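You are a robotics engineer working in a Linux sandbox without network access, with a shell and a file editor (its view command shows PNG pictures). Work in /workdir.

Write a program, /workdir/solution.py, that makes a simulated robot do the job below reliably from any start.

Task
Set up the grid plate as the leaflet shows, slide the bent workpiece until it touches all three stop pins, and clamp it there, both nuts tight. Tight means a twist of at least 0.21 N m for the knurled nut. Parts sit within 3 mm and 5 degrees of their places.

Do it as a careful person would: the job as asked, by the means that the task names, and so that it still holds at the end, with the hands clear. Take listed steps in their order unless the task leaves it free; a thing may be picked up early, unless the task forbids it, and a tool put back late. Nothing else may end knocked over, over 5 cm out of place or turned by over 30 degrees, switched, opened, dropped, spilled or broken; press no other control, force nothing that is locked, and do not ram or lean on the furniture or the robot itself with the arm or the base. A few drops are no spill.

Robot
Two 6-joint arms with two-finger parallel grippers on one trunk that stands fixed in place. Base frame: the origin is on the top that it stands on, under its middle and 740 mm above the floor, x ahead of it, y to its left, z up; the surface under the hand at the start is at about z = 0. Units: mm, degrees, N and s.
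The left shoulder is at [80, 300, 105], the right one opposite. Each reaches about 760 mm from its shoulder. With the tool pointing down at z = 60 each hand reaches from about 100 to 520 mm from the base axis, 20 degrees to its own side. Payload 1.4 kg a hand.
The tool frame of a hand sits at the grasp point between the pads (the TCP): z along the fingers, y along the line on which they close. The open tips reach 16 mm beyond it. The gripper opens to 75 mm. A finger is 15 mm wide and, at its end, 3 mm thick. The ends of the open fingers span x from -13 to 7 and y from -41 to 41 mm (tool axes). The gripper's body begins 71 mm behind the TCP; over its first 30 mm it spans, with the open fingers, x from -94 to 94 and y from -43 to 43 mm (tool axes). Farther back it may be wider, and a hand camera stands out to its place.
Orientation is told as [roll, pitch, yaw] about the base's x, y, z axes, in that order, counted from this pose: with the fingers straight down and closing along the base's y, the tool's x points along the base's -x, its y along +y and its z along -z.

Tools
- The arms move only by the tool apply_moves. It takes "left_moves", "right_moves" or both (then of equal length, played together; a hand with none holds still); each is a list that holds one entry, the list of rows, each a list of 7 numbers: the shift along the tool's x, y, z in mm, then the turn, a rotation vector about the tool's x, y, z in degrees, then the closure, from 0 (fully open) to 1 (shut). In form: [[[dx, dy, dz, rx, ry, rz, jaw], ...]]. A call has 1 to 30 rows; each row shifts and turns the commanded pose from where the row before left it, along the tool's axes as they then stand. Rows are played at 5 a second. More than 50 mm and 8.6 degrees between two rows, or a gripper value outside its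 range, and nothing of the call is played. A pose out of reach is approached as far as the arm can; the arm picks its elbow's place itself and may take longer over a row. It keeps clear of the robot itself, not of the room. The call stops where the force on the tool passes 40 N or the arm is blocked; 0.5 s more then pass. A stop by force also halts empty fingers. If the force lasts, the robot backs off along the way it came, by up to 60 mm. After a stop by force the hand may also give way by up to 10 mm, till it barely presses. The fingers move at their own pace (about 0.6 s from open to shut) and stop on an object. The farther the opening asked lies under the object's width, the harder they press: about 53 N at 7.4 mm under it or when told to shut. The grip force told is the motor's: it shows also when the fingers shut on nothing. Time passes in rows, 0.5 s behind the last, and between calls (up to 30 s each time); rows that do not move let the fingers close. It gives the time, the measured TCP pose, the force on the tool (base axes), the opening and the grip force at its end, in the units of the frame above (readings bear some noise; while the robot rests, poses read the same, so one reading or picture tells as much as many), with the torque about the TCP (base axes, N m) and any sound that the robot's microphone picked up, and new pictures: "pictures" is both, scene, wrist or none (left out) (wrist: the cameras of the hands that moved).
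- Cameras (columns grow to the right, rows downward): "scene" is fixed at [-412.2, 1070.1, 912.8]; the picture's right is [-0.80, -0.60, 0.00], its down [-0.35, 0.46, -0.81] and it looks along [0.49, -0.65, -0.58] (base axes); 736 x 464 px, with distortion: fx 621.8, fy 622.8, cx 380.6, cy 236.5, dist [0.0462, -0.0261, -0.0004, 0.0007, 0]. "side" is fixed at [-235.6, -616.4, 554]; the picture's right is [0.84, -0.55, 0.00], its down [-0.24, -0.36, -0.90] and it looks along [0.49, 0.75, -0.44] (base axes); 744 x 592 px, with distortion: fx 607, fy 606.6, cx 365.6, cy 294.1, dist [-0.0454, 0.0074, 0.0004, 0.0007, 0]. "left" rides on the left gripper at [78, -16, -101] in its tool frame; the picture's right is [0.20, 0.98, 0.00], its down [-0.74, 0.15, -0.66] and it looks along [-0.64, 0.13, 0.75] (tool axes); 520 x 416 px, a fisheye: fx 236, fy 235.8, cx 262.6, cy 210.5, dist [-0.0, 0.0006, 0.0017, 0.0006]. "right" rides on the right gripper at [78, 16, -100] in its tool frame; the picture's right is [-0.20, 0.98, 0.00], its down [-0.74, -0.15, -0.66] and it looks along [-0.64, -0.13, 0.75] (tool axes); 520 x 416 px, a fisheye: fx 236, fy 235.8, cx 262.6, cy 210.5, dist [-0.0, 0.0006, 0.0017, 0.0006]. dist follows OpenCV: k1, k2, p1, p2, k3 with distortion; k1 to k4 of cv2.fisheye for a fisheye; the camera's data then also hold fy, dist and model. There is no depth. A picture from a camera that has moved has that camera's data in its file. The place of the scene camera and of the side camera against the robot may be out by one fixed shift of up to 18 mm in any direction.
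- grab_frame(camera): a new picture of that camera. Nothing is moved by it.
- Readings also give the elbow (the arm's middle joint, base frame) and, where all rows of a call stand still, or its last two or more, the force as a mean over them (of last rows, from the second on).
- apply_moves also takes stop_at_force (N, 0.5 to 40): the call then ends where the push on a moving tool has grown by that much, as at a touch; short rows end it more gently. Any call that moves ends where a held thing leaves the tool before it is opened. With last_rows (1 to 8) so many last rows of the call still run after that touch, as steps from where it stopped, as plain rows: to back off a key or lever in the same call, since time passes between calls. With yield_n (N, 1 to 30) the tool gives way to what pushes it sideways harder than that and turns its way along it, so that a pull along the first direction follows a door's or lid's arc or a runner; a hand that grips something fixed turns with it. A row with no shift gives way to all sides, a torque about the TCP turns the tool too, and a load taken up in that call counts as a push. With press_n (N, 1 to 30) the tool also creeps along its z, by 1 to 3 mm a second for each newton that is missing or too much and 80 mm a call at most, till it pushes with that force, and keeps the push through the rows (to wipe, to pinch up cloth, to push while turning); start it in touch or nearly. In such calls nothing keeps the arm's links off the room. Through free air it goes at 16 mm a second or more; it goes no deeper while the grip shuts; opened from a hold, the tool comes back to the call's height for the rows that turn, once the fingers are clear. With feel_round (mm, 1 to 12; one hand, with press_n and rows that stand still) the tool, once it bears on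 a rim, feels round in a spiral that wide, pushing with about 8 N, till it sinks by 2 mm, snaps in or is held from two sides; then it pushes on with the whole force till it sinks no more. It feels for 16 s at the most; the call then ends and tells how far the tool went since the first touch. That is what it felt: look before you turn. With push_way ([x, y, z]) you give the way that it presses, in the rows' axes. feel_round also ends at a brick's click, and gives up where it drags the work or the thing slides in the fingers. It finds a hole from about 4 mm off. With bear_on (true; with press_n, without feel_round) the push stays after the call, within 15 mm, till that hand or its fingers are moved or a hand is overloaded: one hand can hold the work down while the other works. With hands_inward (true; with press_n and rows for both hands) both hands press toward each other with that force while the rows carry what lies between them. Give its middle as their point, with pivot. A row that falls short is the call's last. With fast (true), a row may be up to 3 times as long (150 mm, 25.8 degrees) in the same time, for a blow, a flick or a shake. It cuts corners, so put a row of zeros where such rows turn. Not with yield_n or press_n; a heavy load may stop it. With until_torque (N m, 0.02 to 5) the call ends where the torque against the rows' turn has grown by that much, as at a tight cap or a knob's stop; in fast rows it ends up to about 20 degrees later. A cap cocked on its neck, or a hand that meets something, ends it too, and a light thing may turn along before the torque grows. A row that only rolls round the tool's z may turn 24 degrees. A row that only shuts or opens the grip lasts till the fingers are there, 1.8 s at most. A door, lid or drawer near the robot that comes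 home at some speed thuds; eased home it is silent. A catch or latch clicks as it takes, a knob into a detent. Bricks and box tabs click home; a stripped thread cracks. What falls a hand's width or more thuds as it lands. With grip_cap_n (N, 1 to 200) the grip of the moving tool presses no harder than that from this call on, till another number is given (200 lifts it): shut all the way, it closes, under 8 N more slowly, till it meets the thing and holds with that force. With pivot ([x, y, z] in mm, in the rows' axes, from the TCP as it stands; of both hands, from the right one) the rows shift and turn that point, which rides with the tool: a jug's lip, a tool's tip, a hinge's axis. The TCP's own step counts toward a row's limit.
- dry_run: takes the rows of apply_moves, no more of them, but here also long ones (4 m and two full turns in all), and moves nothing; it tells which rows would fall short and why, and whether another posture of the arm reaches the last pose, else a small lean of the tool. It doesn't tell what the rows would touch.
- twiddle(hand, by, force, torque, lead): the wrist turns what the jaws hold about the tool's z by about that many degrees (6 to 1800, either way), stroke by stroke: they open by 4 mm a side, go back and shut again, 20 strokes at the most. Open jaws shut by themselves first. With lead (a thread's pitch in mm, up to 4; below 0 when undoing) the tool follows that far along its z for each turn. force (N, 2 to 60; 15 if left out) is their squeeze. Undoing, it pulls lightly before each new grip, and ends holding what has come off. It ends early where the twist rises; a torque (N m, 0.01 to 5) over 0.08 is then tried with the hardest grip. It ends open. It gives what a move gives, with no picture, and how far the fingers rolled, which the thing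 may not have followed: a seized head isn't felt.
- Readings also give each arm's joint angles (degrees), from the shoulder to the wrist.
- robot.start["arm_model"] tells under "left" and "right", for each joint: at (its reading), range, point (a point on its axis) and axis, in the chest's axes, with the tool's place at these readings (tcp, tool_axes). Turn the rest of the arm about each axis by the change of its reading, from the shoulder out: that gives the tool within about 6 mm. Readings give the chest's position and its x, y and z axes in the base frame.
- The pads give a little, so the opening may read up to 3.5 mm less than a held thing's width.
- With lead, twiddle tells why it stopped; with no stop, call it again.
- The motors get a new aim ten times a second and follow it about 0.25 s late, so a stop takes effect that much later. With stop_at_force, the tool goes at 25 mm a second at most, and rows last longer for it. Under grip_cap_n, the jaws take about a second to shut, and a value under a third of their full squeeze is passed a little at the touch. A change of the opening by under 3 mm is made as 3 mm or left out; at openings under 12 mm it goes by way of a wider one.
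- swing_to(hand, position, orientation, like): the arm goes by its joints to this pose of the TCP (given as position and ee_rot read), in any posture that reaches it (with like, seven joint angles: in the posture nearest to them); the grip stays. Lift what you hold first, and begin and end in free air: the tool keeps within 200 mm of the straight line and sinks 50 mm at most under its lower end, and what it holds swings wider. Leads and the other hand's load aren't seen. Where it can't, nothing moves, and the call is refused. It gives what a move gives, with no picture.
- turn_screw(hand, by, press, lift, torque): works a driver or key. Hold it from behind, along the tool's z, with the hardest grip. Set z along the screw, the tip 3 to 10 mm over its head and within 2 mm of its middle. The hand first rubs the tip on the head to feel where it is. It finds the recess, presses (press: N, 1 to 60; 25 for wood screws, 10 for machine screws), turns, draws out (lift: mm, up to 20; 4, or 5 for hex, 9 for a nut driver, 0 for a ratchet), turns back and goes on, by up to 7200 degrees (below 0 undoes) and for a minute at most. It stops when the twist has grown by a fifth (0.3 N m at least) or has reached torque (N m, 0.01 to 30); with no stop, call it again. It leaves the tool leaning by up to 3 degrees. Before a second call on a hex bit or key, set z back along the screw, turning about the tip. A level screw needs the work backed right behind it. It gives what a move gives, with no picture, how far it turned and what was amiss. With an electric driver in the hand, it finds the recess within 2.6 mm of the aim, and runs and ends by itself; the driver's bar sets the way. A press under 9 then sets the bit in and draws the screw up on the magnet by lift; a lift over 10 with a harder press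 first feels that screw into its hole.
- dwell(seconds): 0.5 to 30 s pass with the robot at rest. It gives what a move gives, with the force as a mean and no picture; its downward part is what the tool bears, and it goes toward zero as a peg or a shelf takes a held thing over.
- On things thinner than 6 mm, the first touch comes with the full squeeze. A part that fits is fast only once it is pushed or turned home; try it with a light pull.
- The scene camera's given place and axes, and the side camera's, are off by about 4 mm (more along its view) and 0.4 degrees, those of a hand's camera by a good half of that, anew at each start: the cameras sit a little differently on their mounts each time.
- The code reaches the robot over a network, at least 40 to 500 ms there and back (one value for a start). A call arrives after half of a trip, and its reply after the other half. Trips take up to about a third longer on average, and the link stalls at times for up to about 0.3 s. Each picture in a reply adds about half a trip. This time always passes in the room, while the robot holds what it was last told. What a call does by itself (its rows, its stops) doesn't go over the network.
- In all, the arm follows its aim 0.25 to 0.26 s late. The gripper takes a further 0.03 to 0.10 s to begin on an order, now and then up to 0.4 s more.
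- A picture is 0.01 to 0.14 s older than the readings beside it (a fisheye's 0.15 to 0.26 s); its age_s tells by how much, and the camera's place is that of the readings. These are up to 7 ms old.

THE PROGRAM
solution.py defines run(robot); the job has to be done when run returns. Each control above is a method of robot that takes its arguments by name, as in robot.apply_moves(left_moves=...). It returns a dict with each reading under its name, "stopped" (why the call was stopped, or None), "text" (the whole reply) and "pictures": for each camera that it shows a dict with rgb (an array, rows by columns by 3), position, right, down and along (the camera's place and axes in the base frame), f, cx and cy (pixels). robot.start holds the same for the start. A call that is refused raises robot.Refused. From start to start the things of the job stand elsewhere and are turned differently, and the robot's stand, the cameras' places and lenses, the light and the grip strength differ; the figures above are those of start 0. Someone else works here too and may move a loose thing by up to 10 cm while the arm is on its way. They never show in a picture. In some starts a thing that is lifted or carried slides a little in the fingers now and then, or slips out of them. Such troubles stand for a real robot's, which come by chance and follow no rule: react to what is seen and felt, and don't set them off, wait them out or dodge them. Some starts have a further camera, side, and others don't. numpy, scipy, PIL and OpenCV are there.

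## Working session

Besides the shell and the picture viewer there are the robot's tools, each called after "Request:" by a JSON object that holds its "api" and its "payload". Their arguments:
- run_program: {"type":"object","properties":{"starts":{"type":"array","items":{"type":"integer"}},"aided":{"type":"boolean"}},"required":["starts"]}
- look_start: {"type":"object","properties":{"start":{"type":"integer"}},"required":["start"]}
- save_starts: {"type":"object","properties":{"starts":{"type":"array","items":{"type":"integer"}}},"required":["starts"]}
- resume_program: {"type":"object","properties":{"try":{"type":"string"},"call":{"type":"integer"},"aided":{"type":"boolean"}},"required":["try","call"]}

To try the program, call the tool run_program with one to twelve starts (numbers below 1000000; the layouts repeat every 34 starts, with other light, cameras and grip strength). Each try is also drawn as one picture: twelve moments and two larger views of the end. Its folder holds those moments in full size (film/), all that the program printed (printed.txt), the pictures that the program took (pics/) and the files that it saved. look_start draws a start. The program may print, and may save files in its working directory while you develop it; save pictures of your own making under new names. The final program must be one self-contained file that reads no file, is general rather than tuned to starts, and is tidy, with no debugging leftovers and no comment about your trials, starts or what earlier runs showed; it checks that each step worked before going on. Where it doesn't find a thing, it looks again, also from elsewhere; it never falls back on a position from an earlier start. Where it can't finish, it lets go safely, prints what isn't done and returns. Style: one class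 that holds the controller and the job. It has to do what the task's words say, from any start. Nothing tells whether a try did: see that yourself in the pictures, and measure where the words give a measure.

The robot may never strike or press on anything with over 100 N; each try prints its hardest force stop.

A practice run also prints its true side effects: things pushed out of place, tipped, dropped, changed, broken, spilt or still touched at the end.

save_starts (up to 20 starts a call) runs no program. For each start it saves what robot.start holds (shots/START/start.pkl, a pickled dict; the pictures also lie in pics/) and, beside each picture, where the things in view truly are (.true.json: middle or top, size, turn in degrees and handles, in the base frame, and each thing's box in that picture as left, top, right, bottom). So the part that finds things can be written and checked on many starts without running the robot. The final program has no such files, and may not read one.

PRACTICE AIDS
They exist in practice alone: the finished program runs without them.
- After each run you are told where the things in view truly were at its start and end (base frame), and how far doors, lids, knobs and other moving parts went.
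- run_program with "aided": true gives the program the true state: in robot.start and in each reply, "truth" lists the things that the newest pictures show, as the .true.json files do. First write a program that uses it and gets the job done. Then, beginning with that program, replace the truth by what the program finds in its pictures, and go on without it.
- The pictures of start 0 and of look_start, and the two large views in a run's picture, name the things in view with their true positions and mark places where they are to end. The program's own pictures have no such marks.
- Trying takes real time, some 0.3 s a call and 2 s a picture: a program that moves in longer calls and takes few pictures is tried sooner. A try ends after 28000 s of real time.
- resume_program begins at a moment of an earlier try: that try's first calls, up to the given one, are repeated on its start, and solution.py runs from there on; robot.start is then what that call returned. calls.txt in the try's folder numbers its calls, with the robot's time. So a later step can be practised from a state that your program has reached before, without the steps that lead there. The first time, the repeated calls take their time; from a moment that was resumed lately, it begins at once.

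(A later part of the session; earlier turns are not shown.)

```bash
cd /workdir && ls && wc -l src/*.py
```

```text
build.py
dev_edit.py
dev_log.py
dev_off.py
dev_run.py
dev_util.py
exp1.py
exp10.py
exp11.py
exp12.py
exp13.py
exp2.py
exp3.py
exp4.py
exp5.py
exp6.py
exp7.py
exp8.py
exp9.py
exp9_data.py
exp_base.py
exp_cal.py
kin.py
lg.sh
lint.py
mk_resume.py
pics
runs
shots
show.py
show2.py
solution.py
src
st.sh
start0
t_all.py
t_all2.py
t_body.py
t_cal.py
t_chk.py
t_close.py
t_close2.py
t_col.py
t_dim.py
t_drag.py
t_edge.py
t_fing.py
t_fing2.py
t_geo.py
t_grip.py
t_held.py
t_holes.py
t_id.py
t_insp.py
t_lag.py
t_lag2.py
t_lay.py
t_leaf.py
t_lock.py
t_map.py
t_maps.py
t_model.py
t_model2.py
t_model3.py
t_model4.py
t_model5.py
t_motor.py
t_near.py
t_plan.py
t_plates.py
t_pnp.py
t_prof.py
t_rack.py
t_recal.py
t_recal2.py
t_rob.py
t_rough.py
t_route.py
t_self.py
t_self2.py
t_self3.py
t_self4.py
t_shape.py
t_shape2.py
t_steps.py
t_survey.py
t_track.py
t_why.py
t_wp.py
tmp
   189 src/a_geo.py
   251 src/b_see.py
   293 src/b_tparts.py
   135 src/b_umap.py
    11 src/b_vjob.py
   136 src/c_arm.py
   111 src/d_cal.py
   159 src/e_plan.py
   125 src/f_find.py
   146 src/f_grasp.py
   322 src/g_act.py
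   225 src/h_job.py
     4 src/z_run.py
  2107 total
```

```bash
cd /workdir && cat src/a_geo.py src/b_vjob.py src/c_arm.py
```

```text
"""Sets up fixture W-22 on the grid plate and clamps the bent workpiece in it.

Units are mm and degrees. Poses are 4x4 matrices. The world frame is the base frame as the
hand cameras see it once they are calibrated on the plate's holes; the bench top is z = 0.
"""
import re

import cv2
import numpy as np
from scipy.ndimage import map_coordinates, maximum_filter
from scipy.optimize import least_squares
from scipy.spatial.transform import Rotation

X, Y, Z = np.eye(3)
DOWN = np.diag([-1.0, 1.0, -1.0])

# The arms. Joint angles are counted alike on both sides, from the pose with the tool down.
SIDE = {"left": 1, "right": -1}
UPPER_ARM, FOREARM, WRIST_DROP = 264.0, np.array([245.0, 0, 60]), 74.0
WRIST_TO_TCP = np.array([44.0, 0, 166.3])
JOINT_LOW = np.array([-148.0, -88, -88, -178, -88, -118])
JOINT_HIGH = np.array([148.0, 118, 85, -2, 88, 118])
FRICTION = np.array([0.27, 0.43, 0.6, 0.45, 0.45, 0.48])
JOINT_SCATTER = 0.13
JOINT_PLAY = 0.2
# An arm's unknowns: joint offsets (0:6), the tool's shift at the work pose (6:9), the turn of its camera (9:12),
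# the hand's length (12), the lean of its base (13:15), its joints' sag per N m (15:19), its first joint's play (19).
ERROR_MEAN = np.array([0.0] * 12 + [0, 0, -0.6, 0.03, 0.15, 0.45, 1.0, JOINT_PLAY])
ERROR_SPREAD = np.array([1, 1, 1.2, 3, 2, 2.5] + [6.0] * 3 + [0.3] * 3 + [2, 0.4, 0.6, 0.03, 0.08, 0.2, 0.3, 0.06])
WORK_POSE = np.array([0, 15, 8, -23, 0, 0.0])
SURVEY = np.array([[5, -10, 20, -25, -35, 105], [-12, -25, 32, -8, -35, 80], [42, -10, 20, -25, -35, 100],
                   [85, -25, 30, -10, -35, 100], [50, 5, 0, -5, 25, -95], [-22, -8, 10, -12, 30, -100]], float)
PARK = np.array([60.0, 0, 10, -18, 0, 0])
TRAVEL_GAP, HOVER, LIFT, JAW_ROOM, EMPTY = 18.0, 45.0, 16.0, 16.0, 0.6
# The robot guards its own body, which is modelled only roughly here: between these gaps the robot is asked.
BODY_CLEAR, BODY_HIT = 40.0, -25.0

# The grid plate. Its frame lies on its top face at hole D3, x from column A to G, y from row 1 to 5.
PITCH, PLATE_HALF, PLATE_TOP = 40.0, np.array([148.0, 108]), 22.0
GRID = {column + str(row): np.array([PITCH * (i - 3), PITCH * (row - 3), 0])
        for i, column in enumerate("ABCDEFG") for row in range(1, 6)}
STUDS, STUD_HEIGHT, PEG_LENGTH = ("C1", "E1"), 40.5, 14.0
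HOLES = np.array([at for name, at in GRID.items() if name not in STUDS])
HOLE_DEPTH_SEEN = 0.8
CORNER_MARK = np.array([[-133.5, y, 0] for y in (68, 78, 88, 94)] + [[x, 94, 0] for x in (-124, -114, -104)])

# Colours as log(red / green) and log(blue / green), with the gripper's grey at zero.
MAT_HUE = np.array([-0.33, -0.17])


class Record:
    """Named values. Two records are equal only if they are the same one."""

    def __init__(self, **values):
        vars(self).update(values)


class Unfinished(Exception):
    """A step of the job cannot be done."""


def turn(axis, angle):
    """Rotation matrices about one axis, one for each angle."""
    a = np.radians(np.asarray(angle, float))[..., None, None]
    k = np.cross(np.eye(3), axis)
    return np.eye(3) + np.sin(a) * k + (1 - np.cos(a)) * (k @ k)


def pose(rotation=np.eye(3), position=(0, 0, 0)):
    rotation, position = np.asarray(rotation), np.asarray(position, float)
    out = np.zeros(np.broadcast_shapes(rotation.shape[:-2], position.shape[:-1]) + (4, 4))
    out[..., :3, :3], out[..., :3, 3], out[..., 3, 3] = rotation, position, 1
    return out


def nudge(change):
    """The pose of a shift and a rotation vector."""
    return pose(Rotation.from_rotvec(change[3:6], degrees=True).as_matrix(), change[:3])


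def as_change(t):
    return np.concatenate([t[..., :3, 3], Rotation.from_matrix(t[..., :3, :3]).as_rotvec(degrees=True)], -1)


def steps_between(poses):
    return as_change(np.linalg.inv(poses[:-1]) @ poses[1:])


def row_lengths(steps, shift, angle):
    return np.maximum(np.linalg.norm(steps[:, :3], axis=1) / shift, np.linalg.norm(steps[:, 3:], axis=1) / angle)


def resample(rows, clock, times):
    return np.array([np.interp(times, clock, column) for column in rows.T]).T


def shifted(t, shift):
    return pose(t[..., :3, :3], t[..., :3, 3] + shift)


def place(t, points):
    """Points given in a pose's own axes, told in the outer frame."""
    return points @ np.swapaxes(t[..., :3, :3], -1, -2) + (t[..., None, :3, 3] if t.ndim > 2 else t[:3, 3])


def unit(v):
    return v / (np.linalg.norm(v, axis=-1, keepdims=True) + 1e-12)


def chain(side, q):
    """The tool's pose, and each joint's place and axis, for joint angles q."""
    q = np.asarray(q, float)
    swing = turn(Z, q[..., 0])
    upper, fore, hand = (swing @ turn(Y, q[..., 1:n].sum(-1)) for n in (2, 3, 4))
    tool = hand @ turn(X, q[..., 4]) @ turn(Z, q[..., 5]) @ DOWN
    base = np.array([60.0, 300 * side, 105]) + 0 * q[..., :3]
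    shoulder = base + 20 * swing[..., 0]
    elbow = shoulder + UPPER_ARM * upper[..., 2]
    knuckle = elbow + fore @ FOREARM
    wrist = knuckle - WRIST_DROP * hand[..., 2]
    joints = np.stack([base, shoulder, elbow, knuckle, wrist, wrist], -2)
    axes = np.stack([swing[..., 2], swing[..., 1], swing[..., 1], swing[..., 1], hand[..., 0], -tool[..., 2]], -2)
    return pose(tool, wrist + tool @ WRIST_TO_TCP), joints, axes


def joints_for(side, t):
    """Joint angles, elbow up, for tool poses; NaN where the arm is too short."""
    wrist = t[..., :3, 3] - t[..., :3, :3] @ WRIST_TO_TCP - [60, 300 * side, 105]
    swing = np.degrees(np.arctan2(wrist[..., 1], wrist[..., 0]))
    m = turn(Z, -swing) @ t[..., :3, :3] @ DOWN
    pitch = np.arctan2(m[..., 0, 2], m[..., 2, 2])
    out = np.hypot(wrist[..., 0], wrist[..., 1]) - 20 + WRIST_DROP * np.sin(pitch)
    up = wrist[..., 2] + WRIST_DROP * np.cos(pitch)
    span, fore = np.hypot(out, up), np.linalg.norm(FOREARM)
    with np.errstate(invalid="ignore"):
        bend = np.arccos((span ** 2 - UPPER_ARM ** 2 - fore ** 2) / (2 * UPPER_ARM * fore))
    lean = np.arctan2(out, up) - np.arctan2(fore * np.sin(bend), UPPER_ARM + fore * np.cos(bend))
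    elbow = bend - np.arctan2(FOREARM[0], FOREARM[2])
    rest = [lean, elbow, pitch - lean - elbow, -np.arcsin(np.clip(m[..., 1, 2], -1, 1)),
            np.arctan2(m[..., 1, 0], m[..., 1, 1])]
    return np.stack([swing, *np.degrees(rest)], -1)


def read_pose(reply, name):
    angles = Rotation.from_euler("xyz", reply[name + "_ee_rot"], degrees=True)
    return pose(angles.as_matrix() @ DOWN, reply[name + "_position"])


def camera_pose(picture):
    axes = np.array([picture["right"], picture["down"], picture["along"]]).T
    return pose(Rotation.from_matrix(axes).as_matrix(), picture["position"])


def joint_errors(errors, q, slack):
    """How far the links truly stand from the motors' readings."""
    tool, joints, axes = chain(1, q)
    masses = [(1.4, joints[..., 1:3, :].mean(-2)), (1.0, joints[..., 2:4, :].mean(-2)), (0.5, joints[..., 4, :]),
              (0.9, tool[..., :3, 3] + tool[..., :3, :3] @ [-35, 0, -90])]
    out = errors[:6] - errors[19] * np.multiply.outer(slack, np.eye(6)[0])
    for joint in range(1, 5):
        moment = sum(9.81e-3 * mass * (at - joints[..., joint, :]) for mass, at in masses[joint - 1:])
        out = out + np.multiply.outer(errors[14 + joint] * (np.cross(Z, moment) * axes[..., joint, :]).sum(-1), np.eye(6)[joint])
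    return out


def base_error(side, errors):
    """The move of a whole arm that goes with its joint offsets."""
    work = chain(side, np.array([WORK_POSE, WORK_POSE + errors[:6]]))[0][:, :3, 3]
    return pose(position=work[0]) @ nudge([*errors[6:9], *errors[13:15], 0]) @ pose(position=-work[1])


def heading(v):
    return np.degrees(np.arctan2(v[..., 1], v[..., 0]))


def longest_run(marks):
    """The indices of the longest stretch of true values in a ring."""
    runs = [np.cumprod(np.roll(marks, -first)).sum() for first in range(len(marks))]
    return (np.argmax(runs) + np.arange(max(runs))) % len(marks)


def mirrored(side, q):
    return q * [side, 1, 1, 1, side, side]


def effort(change):
    """About how many seconds a change of joint angles takes."""
    return np.abs(change * [1.3, 1.3, 1.3, 1, 1, 1]).max(-1) / 30



# The leaflet: each part, the hole that it goes to, and its place from there in the plate's frame.
FIXTURE = [Record(kind=kind, hole=hole, at=pose(position=GRID[hole] + offset)) for kind, holes, offset in (
    (PAD, ("C3", "E3", "D2"), (0, 0, -PEG_LENGTH)), (PIN, ("B3", "C4", "E4"), (0, 0, -PEG_LENGTH)),
    (WORKPIECE, ("D3",), (-2, -13, 15)), (SLEEVE, STUDS, (0, 0, 0)), (STRAP, STUDS, (0, 0, 17)),
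    (NUT, STUDS, (0, 0, 27))) for hole in holes]
OFF_THE_PINS, DRAG = np.array([8.0, -9, 0]), 75.0
THREAD_PITCH, THREAD_LENGTH = 1.25, 7.5
# The last joint is a spring: trailing its aim by TIGHT_LAG it twists with about 0.45 N m, by LEAST_LAG with 0.3 N m.
TIGHT_LAG, LEAST_LAG = 3.5, 2.5

class Fixturer:
    """Drives both arms, keeps a model of the bench and does the job."""

    def __init__(self, robot):
        self.robot = robot
        self.arms = [self.new_arm(name) for name in SIDE]
        self.plate, self.busy, self.missed = None, None, {}
        self.parts, self.furniture, self.leaflet, self.rack = [], [], [], []
        self.clear, self.bin, self.known, self.ground = np.zeros((4, *CELLS.shape[:2]), bool)

    # ---- Arms

    def new_arm(self, name):
        start = self.robot.start
        tool = read_pose(start, name)
        q = joints_for(SIDE[name], tool)
        mount = np.linalg.inv(tool) @ camera_pose(start["pictures"][name])
        return Record(name=name, side=SIDE[name], q=q, aim=q.copy(), slack=0.0, jaw=0.0, force=np.zeros(3),
                      width=start[name + "_width"], given_mount=mount, mount=mount, errors=ERROR_MEAN.copy(),
                      base=np.eye(4), sightings=[], failures=[], barred=[], trail=[], held=None)

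    def note(self, arm, tool):
        q = joints_for(arm.side, tool)
        arm.slack = np.clip(arm.slack + (q[0] - arm.q[0]) / JOINT_PLAY, -1, 1)
        arm.q = q

    def take_reply(self, reply):
        self.reply = reply
        for arm in self.arms:
            self.note(arm, read_pose(reply, arm.name))
            arm.width = reply[arm.name + "_width"]
            arm.force = np.array(reply.get(arm.name + "_mean force", reply[arm.name + "_wrist_force"]))
        return reply

    def joints(self, arm):
        return arm.q + joint_errors(arm.errors, arm.q, arm.slack)

    def tool(self, arm, q=None):
        return arm.base @ chain(arm.side, self.joints(arm) if q is None else q)[0] @ pose(position=arm.errors[12] * Z)

    def solve(self, arm, tool):
        return joints_for(arm.side, np.linalg.inv(arm.base) @ tool @ pose(position=-arm.errors[12] * Z))

    def aims(self, arm, path):
        """Commands that lead each moving joint by its friction and play, and leave the others slack."""
        at, way, slack, out = self.joints(arm), np.zeros(6), arm.slack, [arm.aim]
        for q in path:
            moving = np.abs(q - at) > 0.05
            way, at = np.where(moving, np.sign(q - at), way), np.where(moving, q, at)
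            slack = way[0] or slack
            out.append(at + way * FRICTION - joint_errors(arm.errors, at - arm.errors[:6], slack))
        return np.clip(out, JOINT_LOW - 1, JOINT_HIGH + 1), way

    def play(self, paths, free=True, **options):
        """Moves arms along (arm, joint path) pairs of equal length. Tells why they stopped short, if they did."""
        plans = [(arm, *self.aims(arm, path)) for arm, path in paths]
        limits = (135, 24) if options.get("fast") else (45, 8)
        cuts = np.max([row_lengths(steps_between(chain(arm.side, aims)[0]), *limits) for arm, aims, _ in plans], 0)
        clock = np.concatenate([[0]] + [k + np.linspace(0, 1, int(cut) + 2)[1:] for k, cut in enumerate(cuts)])
        for first in range(0, len(clock) - 1, 30):
            moves = {}
            for arm, aims, _ in plans:
                part = resample(aims, np.arange(len(aims)), clock[first:first + 31])
                moves.update(rows_along(arm, part))
                arm.aim = part[-1]
            reply = self.take_reply(self.robot.apply_moves(pictures="none", **moves, **options))
            if reply["stopped"]:
                for arm, _, _ in plans:
                    arm.aim = arm.q.copy()
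                return reply["stopped"]
            if "out of reach" in reply["text"] and any(np.abs(arm.q - arm.aim).max() > 2 for arm, _, _ in plans):
                return "out of reach"
        for arm, _, way in plans if free else ():
            surplus = arm.aim - arm.q - way * FRICTION
            beyond = np.sign(surplus) * np.maximum(np.abs(surplus) - np.where(way, 0.35, FRICTION + 0.1), 0)
            arm.aim = arm.aim - beyond - 0.3 * np.abs(way) * (surplus - beyond)
        return None

    def sweep(self, arm, stations, rows=0):
        """A path by the joints through stations, gentle at both ends."""
        stations = [self.joints(arm), *stations]
        fine = np.vstack([np.linspace(a, b, 24, endpoint=False) for a, b in zip(stations, stations[1:])] + [stations[-1]])
        clock = np.r_[0, np.cumsum(row_lengths(steps_between(self.tool(arm, fine)), 32, 6.5) + 1e-6)]
        rows = max(rows, int(clock[-1]) + 3)
        speed = np.minimum(np.minimum(np.arange(rows) + 1, np.arange(rows, 0, -1)), 3)
        return resample(fine, clock, np.cumsum(speed) / speed.sum() * clock[-1])

    def line(self, arm, goal, step, start=None):
        """The joint path that takes the tool straight to a pose, in steps of so many mm."""
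        start = self.tool(arm) if start is None else start
        change = as_change(np.linalg.inv(start) @ goal)
        rows = int(max(np.linalg.norm(change[:3]) / step, np.linalg.norm(change[3:]) / 4)) + 1
        return self.solve(arm, np.array([start @ nudge(change * (k + 1) / rows) for k in range(rows)]))

    def glide(self, arm, goal, step=8, free=True, **options):
        """Takes the tool straight to a pose, as far as that is in reach."""
        path = self.line(arm, goal, step)
        path = path[np.cumprod(self.reachable(arm, path, -6)) > 0]
        return self.play([(arm, path)], free, **options) if len(path) else "out of reach"

    def settle(self, arm, goal, point=(0, 0, 0), within=0.6, tries=7):
        """Brings a point of the tool to where it lies at a near pose. Each joint that moves adds scatter, so few do."""
        weight = np.array([1, 1, 0.6, 0.9, 0.9, 0.5])
        for _ in range(tries):
            q = self.joints(arm)
            _, joints, axes = chain(arm.side, q)
            tool, joints = self.tool(arm), place(arm.base, joints)
            at = place(tool, np.asarray(point, float))
            miss = weight * np.r_[place(goal, np.asarray(point, float)) - at, as_change(goal @ np.linalg.inv(tool))[3:]]
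            if np.linalg.norm(miss[:2]) < within and np.linalg.norm(miss) < 2 * within:
                return True
            effect = weight[:, None] * np.vstack([np.radians(np.cross(axes, at - joints)).T, axes.T])
            choices = []
            for code in range(1, 64):
                used = effect * (code >> np.arange(6) & 1)
                change = np.linalg.solve(used.T @ used + 0.01 * np.eye(6), used.T @ miss)
                choices.append((np.sum((miss - used @ change) ** 2) + np.sum((JOINT_SCATTER * used) ** 2), code, change))
            if not self.reachable(arm, q + min(choices)[2], -1) or self.play([(arm, [q + min(choices)[2]])]):
                break
        return False

    def set_jaw(self, arm, width, rows):
        """Opens or shuts the fingers over so many rows, the arm at rest; with no rows, during its next move."""
        jaws = np.linspace(1 - arm.width / 75, 1 - width / 75, rows + 1)[1:].clip(0, 1)
        arm.jaw = float(np.clip(1 - width / 75, 0, 1))
        if rows:
            moves = {arm.name + "_moves": [[[0] * 6 + [jaw] for jaw in jaws.tolist()]]}
            self.take_reply(self.robot.apply_moves(pictures="none", **moves))

    def look(self, arm):
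        picture = self.robot.grab_frame(camera=arm.name)["pictures"][arm.name]
        self.note(arm, camera_pose(picture) @ np.linalg.inv(arm.given_mount))
        return Record(arm=arm, rgb=picture["rgb"], q=arm.q, slack=arm.slack, width=arm.width,
                      lens=(picture["f"], picture["fy"], picture["cx"], picture["cy"], *picture["dist"]),
                      others=[(other, other.q) for other in self.arms])
```

```bash
cd /workdir && cat src/e_plan.py src/f_grasp.py
```

```text
    # ---- Planning

    def obstacles(self, ignore=None):
        """Everything that an arm has to keep clear of, but for the bench top, the plate and the robot itself."""
        shapes = list(self.furniture)
        if self.plate is not None:
            shapes += [solid(self.plate @ pose(position=GRID[name]), (0, 0, STUD_HEIGHT), 4) for name in STUDS]
        for part in self.parts:
            if part is not ignore and part.grip is None:
                shapes += part_solids(part)
        return shapes

    def clearance(self, arm, q, balls, shapes):
        """For each row of joint angles, the gap to the bench top or the plate, that to some solids, and that to the robot."""
        tool, (links, thick) = self.tool(arm, q), link_balls(arm.side, q)
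        points, radii = place(tool, balls[:, :3]), balls[:, 3]
        below = np.minimum((points[..., 2] - radii).min(1), (links[..., 2] - thick).min(1))
        beside = np.full(len(q), np.inf)
        body = np.min([(gap(link, points) - radii).min(1) for link in arm_solids(arm.side, q)[:3]], 0)
        centre = place(tool, np.array([[0, 0, -70.0]]))
        span = np.linalg.norm(balls[:, :3] - [0, 0, -70], axis=1).max() + 60
        plate = [] if self.plate is None else [self.plate_solid()]
        for least, group in ((below, plate), (beside, shapes), (body, BODY[arm.side])):
            for shape in group:
                near = gap(shape, centre)[:, 0] < span
                np.minimum(least, (gap(shape, links) - thick).min(1), out=least)
                if near.any():
                    least[near] = np.minimum(least[near], (gap(shape, points[near]) - radii).min(1))
        return np.array([below, beside, body])

    def permitted(self, arm, q):
        """Which rows of joint angles the robot's guard lets an arm reach, one after the other, coming from above."""
        other = self.arms[arm is self.arms[0]]
        if other.held or not self.park(other):
            return np.ones(len(q), bool)
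        high = raised_over(q[0])
        lead = np.vstack([np.linspace(self.joints(arm), high, 7)[1:], np.linspace(high, q[0], 7)[1:-1]])
        try:
            text = self.robot.dry_run(**rows_along(arm, self.aims(arm, np.vstack([lead, q]))[0]))["text"]
        except self.robot.Refused:
            return np.ones(len(q), bool)
        short = [int(row) for rows in re.findall(r"short: row ([\d, ]+)", text) for row in rows.split(",")]
        return ~np.isin(len(lead) + 1 + np.arange(len(q)), short)

    def balls(self, arm):
        """The hand with what it holds, or with the room that its fingers need for their next move."""
        if arm.held:
            return np.vstack([hand_balls(arm.width, arm.width), load_balls(arm.held)])
        return hand_balls(*sorted([arm.width, 75 * (1 - arm.jaw)], reverse=True))

    def plate_solid(self):
        return solid(shifted(self.plate, -PLATE_TOP * Z), (*PLATE_HALF, PLATE_TOP))

    def reachable(self, arm, q, spare=2.0):
        read = q - arm.errors[:6]
        with np.errstate(invalid="ignore"):
            return ((read > JOINT_LOW + spare) & (read < JOINT_HIGH - spare)).all(-1) & (q[..., 2] > min(spare, 0) - 62)

    def route(self, arm, goal):
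        """Stations of a free way by the joints to a goal, or None. A way with less room is taken if there is no other."""
        start, balls, shapes = self.joints(arm), self.balls(arm), self.obstacles()
        known = {}

        def rooms(q):
            below, beside, body = self.clearance(arm, q, balls, shapes)
            return np.array([np.minimum(below, beside), body])

        def free(a, b, care):
            key = a.tobytes() + b.tobytes()
            if key not in known:
                q = np.linspace(a, b, int(np.abs((b - a) * [2, 2, 2, 1.4, 1, 0.6]).max() / 4) + 2)
                known[key] = np.array([np.abs((q - end) * [5, 5, 5, 4, 3, 1]).max(1) for end in (start, goal)]), *rooms(q)
            away, room, body = known[key]
            near_ends = (ends[:, :, None] + 0.15 * care ** 2 * away * [[[1]], [[0.3]]]).min(1)
            return (np.all(room > np.minimum(care * TRAVEL_GAP, near_ends[0] - 1.5))
                    and np.all(body > np.minimum(min(care, 1) * BODY_CLEAR, near_ends[1] - 4 / care)))

        def ways_up(q):
            lifts = [q + [0, -lean, -bend, 0, 0, 0] for lean, bend in ((4, 3), (10, 3), (5, 14), (22, 0), (15, 25))]
            lifts += list(self.solve(arm, shifted(self.tool(arm, q), np.outer((50, 120), Z))))
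            lifts += [raised_over(q), np.array([q[0], -12, 14, -30, 0, q[5]])]
            return [lift for lift in lifts if self.reachable(arm, lift, 0)]

        ends, ups, downs = rooms(np.array([start, goal])), ways_up(start), ways_up(goal)
        options = [[]] + [[q] for q in ups + downs] + [[a, b] for a in ups for b in downs]
        options.sort(key=lambda via: effort(np.diff([start, *via, goal], axis=0)).sum())
        options += [[a, ups[-1], downs[-1], b] for a in ups for b in downs]
        for care in (1.8, 1, 0.55, 0.3)[not arm.held:]:
            for via in options:
                stations = [start, *via, goal]
                if all(free(a, b, care) for a, b in zip(stations, stations[1:])):
                    return stations[1:]
        return None

    def travel(self, arm, goal):
        """Takes an arm to joint angles through free air, with the other one parked. Tells whether it got there."""
        if not self.reachable(arm, goal, -6) or not self.park(self.arms[arm is self.arms[0]]):
            return False
        self.busy = arm
        return self.go(arm, goal)

    def go(self, arm, goal):
        """Takes an arm along a route. Out of a dead end it first goes back the way it came."""
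        stations = self.route(arm, goal)
        while stations is None and arm.trail and self.route(arm, mirrored(arm.side, PARK)) is None:
            self.play([(arm, self.sweep(arm, [arm.trail.pop()]))])
            stations = self.route(arm, goal)
        if stations is None:
            return False
        arm.trail = [*arm.trail, self.joints(arm), *stations[:-1]][-12:]
        if self.play([(arm, self.sweep(arm, stations))]):
            return False
        return row_lengths(steps_between(np.array([self.tool(arm), self.tool(arm, goal)])), 22, 4.5)[0] < 1

    def park(self, arm):
        goal = mirrored(arm.side, PARK)
        return np.abs(arm.q + arm.errors[:6] - goal).max() < 5 or self.go(arm, goal)

    def view_poses(self, arm, target, distance, rate):
        """Free poses from which a hand's camera sees a point, best first. rate(lines of sight, joints) is their cost."""
        turns = np.array(np.meshgrid(np.arange(-180, 180, 15), np.arange(-60, 36, 12), np.arange(-45, 46, 15))).reshape(3, -1)
        rotations = turn(Z, turns[0]) @ turn(Y, turns[1]) @ turn(X, turns[2]) @ DOWN
        spot = place(arm.mount, distance * unit(np.array([0, -0.42, 1])))
        tools = pose(rotations, target - rotations @ spot)
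        q = self.solve(arm, tools)
        good = self.reachable(arm, q, 4)
        q, eyes = q[good], (tools[good] @ arm.mount)[:, :3, 3]
        order = np.argsort(rate(unit(target - eyes), q) + 0.1 * effort(q - self.joints(arm)))
        balls, shapes = hand_balls(75, 0), self.obstacles()
        for batch in np.split(order, range(24, len(order), 24)):
            roomy = (self.clearance(arm, q[batch], balls, shapes).T > [10, 10, 28]).all(1)
            sight = np.linspace(eyes[batch], target - 45 * unit(target - eyes[batch]), 12, axis=1)
            screens = shapes + BODY[arm.side] + arm_solids(arm.side, q[batch])[:3]
            yield from q[batch[roomy & (np.min([gap(shape, sight).min(1) for shape in screens], 0) > 10)]]

    def look_at(self, arm, target, distances, rate):
        """A picture of a point from a fitting pose, or None."""
        for distance in distances:
            for _, q in zip(range(4), self.view_poses(arm, target, distance, rate)):
                if self.travel(arm, q):
                    return self.develop(self.look(arm))
        return None

    def look_from(self, slant, point, distances, earlier=()):
        """A picture of a point at about a slant from above, from another side than earlier ones. None if no arm gets there."""
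        def rate(sight, q):
            same = [np.maximum(sight @ unit(point - view.camera[:3, 3]) - 0.7, 0) for view in earlier]
            return ((np.degrees(np.arccos(-sight[:, 2])) - slant) / 16) ** 2 + np.abs(q[:, 4]) / 40 + 20 * sum(same)

        def remoteness(arm):
            return abs(np.hypot(point[0] - 60, point[1] - 300 * arm.side) - 280) - 40 * (arm is self.busy)

        for arm in sorted(self.arms, key=remoteness):
            self.set_jaw(arm, 75, 0)
            view = self.look_at(arm, point, distances, rate)
            if view is not None:
                return view
        return None

    # ---- Choosing grasps

    def sunk(self, kind, at):
        """How far a part at a pose has to rise to come out of a hole or off a stud."""
        local = np.linalg.inv(self.plate) @ at
        name = min(GRID, key=lambda name: np.linalg.norm((GRID[name] - local[:3, 3])[:2]))
        if np.linalg.norm((GRID[name] - local[:3, 3])[:2]) > 5 or local[2, 2] < 0.9:
            return 0.0
        return max(0.0, (STUD_HEIGHT if name in STUDS and kind.bores else 0) - local[2, 3])

    def stop(self, kind, at, cost=0.0, name=None, skews=(0,)):
        """A place where a part can be taken or left. It may be taken askew by some angles, as the fingers square it."""
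        rise = LIFT + self.sunk(kind, at) if kind is not WORKPIECE else 32 + 28 * (at[2, 3] > PLATE_TOP)
        about = place(at, kind.anchor)
        poses = pose(position=about) @ pose(turn(Z, skews)) @ pose(position=-about) @ at
        return Record(at=at, cost=cost, name=name, rise=rise, poses=(poses[:, None] @ kind.spins).reshape(-1, 4, 4),
                      skew_costs=np.repeat((np.array(skews) / 14) ** 2, len(kind.spins)))

    def relays(self, part):
        """Places to leave a part so as to take it anew: spare holes, and free spots on the bench."""
        kind, stops = part.kind, []
        shapes = self.obstacles(part)
        if kind in (PAD, PIN):
            for name in ("A1", "A3", "A5", "D5", "G1", "G3", "G5"):
                at = self.plate @ pose(position=GRID[name] - PEG_LENGTH * Z)
                if min(gap(shape, place(at, 20 * Z[None]))[0] for shape in shapes) > 18:
                    stops.append(self.stop(kind, at, 2.5, name))
        spots = np.array([[x, y, 12.0] for x in range(60, 521, 20) for y in range(-700, 701, 20)])
        room = np.min([gap(shape, spots) for shape in shapes + [self.plate_solid()]], 0)
        room = room - np.linalg.norm(kind.corners - kind.middle, axis=1).max()
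        roomy = (room > 20) & (np.min([gap(foot, spots) for foot in FEET], 0) > 100)
        spots, room = spots[roomy], room[roomy]
        wishes = [middle(part), self.plate[:3, 3], (200, 0, 0), (380, 0, 0)]
        wishes += [(x, y * side, 0) for x, y in ((260, 130), (330, 300), (230, 480)) for side in (1, -1)]
        chosen = {np.argmin(np.linalg.norm(spots - wish, axis=1) - 3 * np.minimum(room, 60)) for wish in wishes if len(spots)}
        for k in sorted(chosen):
            for stance, cost in kind.stances:
                even = kind.closing is None and abs(stance[2, 2]) > 0.9
                for yaw in range(0, 360, 360 if even else 30):
                    at = pose(turn(Z, yaw)) @ stance
                    at = shifted(at, (spots[k] - place(at, kind.middle)) * [1, 1, 0])
                    stops.append(self.stop(kind, at, cost + 2 * ramp(room[k], 50, 20)))
        return stops

    def rate_reach(self, arm, stop, tools):
        """The cost of tool poses at a stop, as far as the arm's reach, the bench and earlier failures go."""
        cost = np.full(tools.shape[:-2], np.inf, np.float32)
        likely = (tools[..., 2, 2] < -0.42) & (np.abs(tools[..., 2, 1]) < 0.45)
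        likely[likely] = (tools[likely][:, 2] @ HAND_EXTREMES).min(1) > 0.5
        tools = tools[likely]
        q = self.solve(arm, tools)
        read = q - arm.errors[:6]
        spare = np.minimum(np.minimum(read - JOINT_LOW, JOINT_HIGH - read).min(1), q[:, 2] + 62)
        lean = np.degrees(np.arcsin(np.abs(tools[:, 2, :2])))
        rated = (2 * ramp(spare, 14, 3) + (lean[:, 0] / 40) ** 2 + lean[:, 1] / 8 + np.abs(q[:, 4]) / 90
                 + np.abs(q[:, 5]) / 200 + ramp(q[:, 2], 0, -60))
        for distance, alignment in likeness(tools, arm.failures, stop):
            rated += 4 * ramp(distance, 36, 18) * ramp(alignment, 2.4, 2.9)
        for distance, alignment in likeness(tools, arm.barred, stop):
            rated[(distance < 8) & (alignment > 2.95)] = np.inf
        cost[likely] = np.where(spare > 3, rated, np.inf)
        return cost

    def rate_room(self, arm, hand, stop, tools, shapes):
        """The further cost of tool poses for how near the hand comes to things there and on its ways in and out."""
        q = self.solve(arm, passages(stop, tools))
        good = self.reachable(arm, q).all(0)
        cost = np.full(len(tools), np.inf)
        if good.any():
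            below, beside, body = self.clearance(arm, q[:, good].reshape(-1, 6), hand, shapes).reshape(3, len(q), -1).min(1)
            tight = 1.5 * ramp(below, 3, 0.5) + 6 * ramp(beside, 14, 1.5) ** 2 + 6 * ramp(body, BODY_CLEAR, BODY_HIT) ** 2
            cost[good] = np.where((below > 0.5) & (beside > 1.5) & (body > BODY_HIT), tight, np.inf)
        return cost

    def barred(self, arm, hand, stop, tool):
        """Whether the robot's guard would keep an arm from a pose near its body. Such poses are remembered."""
        q = self.solve(arm, passages(stop, tool))
        if self.clearance(arm, q, hand, [])[2].min() > BODY_CLEAR or self.permitted(arm, q).all():
            return False
        arm.barred.append(tool)
        return True

    def plan(self, part, goal, holder=None, relay=True):
        """The next step on the cheapest chain of carries to a goal: the arm, the stop and the tool's pose there.
        That is a grasp, or, for a part in a hand, where to leave it. None if there is no such chain."""
        kind = part.kind
        grasps, grasp_costs = kind.grasps, kind.grasp_costs + 4
        if holder:
            grasps, grasp_costs = np.concatenate([grasps, [np.linalg.inv(part.grip)]]), np.r_[grasp_costs, np.inf]
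        loose = kind is STRAP and part.at[2, 3] < 15 or kind in (PIN, SLEEVE) and abs(part.at[2, 2]) < 0.7
        stops = [goal] + ([] if holder else [self.stop(kind, part.at, np.inf, skews=(0, 15, -15, 30, -30) if loose else (0,))])
        shapes, checked, costs, refusals = self.obstacles(part), {}, [], 0

        def rough_costs(arm, stop, grasps):
            return self.rate_reach(arm, stop, stop.poses[:, None] @ grasps) + stop.skew_costs[:, None]

        def best_spin(stop, arm, grasp):
            tools, cost = stop.poses @ grasp, rough_costs(arm, stop, grasp[None])[:, 0]
            left = np.isfinite(cost)
            cost[left] += self.rate_room(arm, kind.hand, stop, tools[left], shapes)
            return cost.min(), tools[cost.argmin()]

        for enough in (13 if holder is None else 6, 40) if relay else [40]:
            stops += self.relays(part) if costs else []
            costs += [[rough_costs(arm, stop, grasps).min(0) for arm in self.arms] for stop in stops[len(costs):]]
            table = np.array(costs)
            if kind is NUT and goal.name:
                table[0][:, np.abs(grasps[:, 2, 2]) < 0.998] = np.inf
            while refusals < 50 and len(checked) < 5000:
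                for key, (cost, _) in checked.items():
                    table[key] = cost
                total, steps = cheapest_chain(table, np.array([stop.cost for stop in stops]), grasp_costs,
                                              holder and self.arms.index(holder))
                if total > enough:
                    break
                doubtful = [key for key in steps if key not in checked]
                if not doubtful:
                    doubtful = [key for key in steps if self.barred(self.arms[key[1]], kind.hand, stops[key[0]], checked[key][1])]
                    refusals += len(doubtful)
                if not doubtful:
                    stop, arm, _ = steps[0]
                    return Record(arm=self.arms[arm], stop=stops[stop], tool=checked[steps[0]][1], width=None, cost=total)
                for stop, arm, grasp in doubtful:
                    checked[stop, arm, grasp] = best_spin(stops[stop], self.arms[arm], grasps[grasp])
        return None

    def plan_pinch(self, part):
        """A step that takes a part anyhow, with the width that it has that way, if it allows no proper grasp. Or None."""
        stop, shapes, steps = self.stop(part.kind, part.at), self.obstacles(part), []
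        corners, slopes = place(part.at, part.kind.corners), np.abs(PINCHES[:, 2, 1])
        widths = 2 * np.abs((corners - middle(part)) @ PINCHES[:, :, 1].T).max(0)
        tools = pose(PINCHES, middle(part)) @ pose(position=(-1, 0, -13))
        lowest = (tools[:, 2] @ HAND_EXTREMES).min(1) - slopes * (widths / 2 + 12)
        tools = shifted(tools, np.outer(np.maximum(1.5 - lowest, 0), Z))
        bites = corners[:, 2].max() - tools[:, 2] @ [1, 0, 16, 1] - slopes * widths / 2
        for width in range(14, 60, 5):
            fitting, hand = (np.abs(widths - width - 2.5) <= 2.5) & (bites > 1.5), hand_balls(width + JAW_ROOM, width)
            for arm in self.arms:
                costs = self.rate_reach(arm, stop, tools[fitting]) + 8 / bites[fitting] + width / 30
                left = np.isfinite(costs)
                costs[left] += self.rate_room(arm, hand, stop, tools[fitting][left], shapes)
                steps += [Record(arm=arm, stop=stop, tool=tool, width=width, cost=cost, hand=hand)
                          for tool, cost in zip(tools[fitting], costs) if np.isfinite(cost)]
        steps.sort(key=lambda step: step.cost)
        return next((step for step in steps[:120] if not self.barred(step.arm, step.hand, stop, step.tool)), None)
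```

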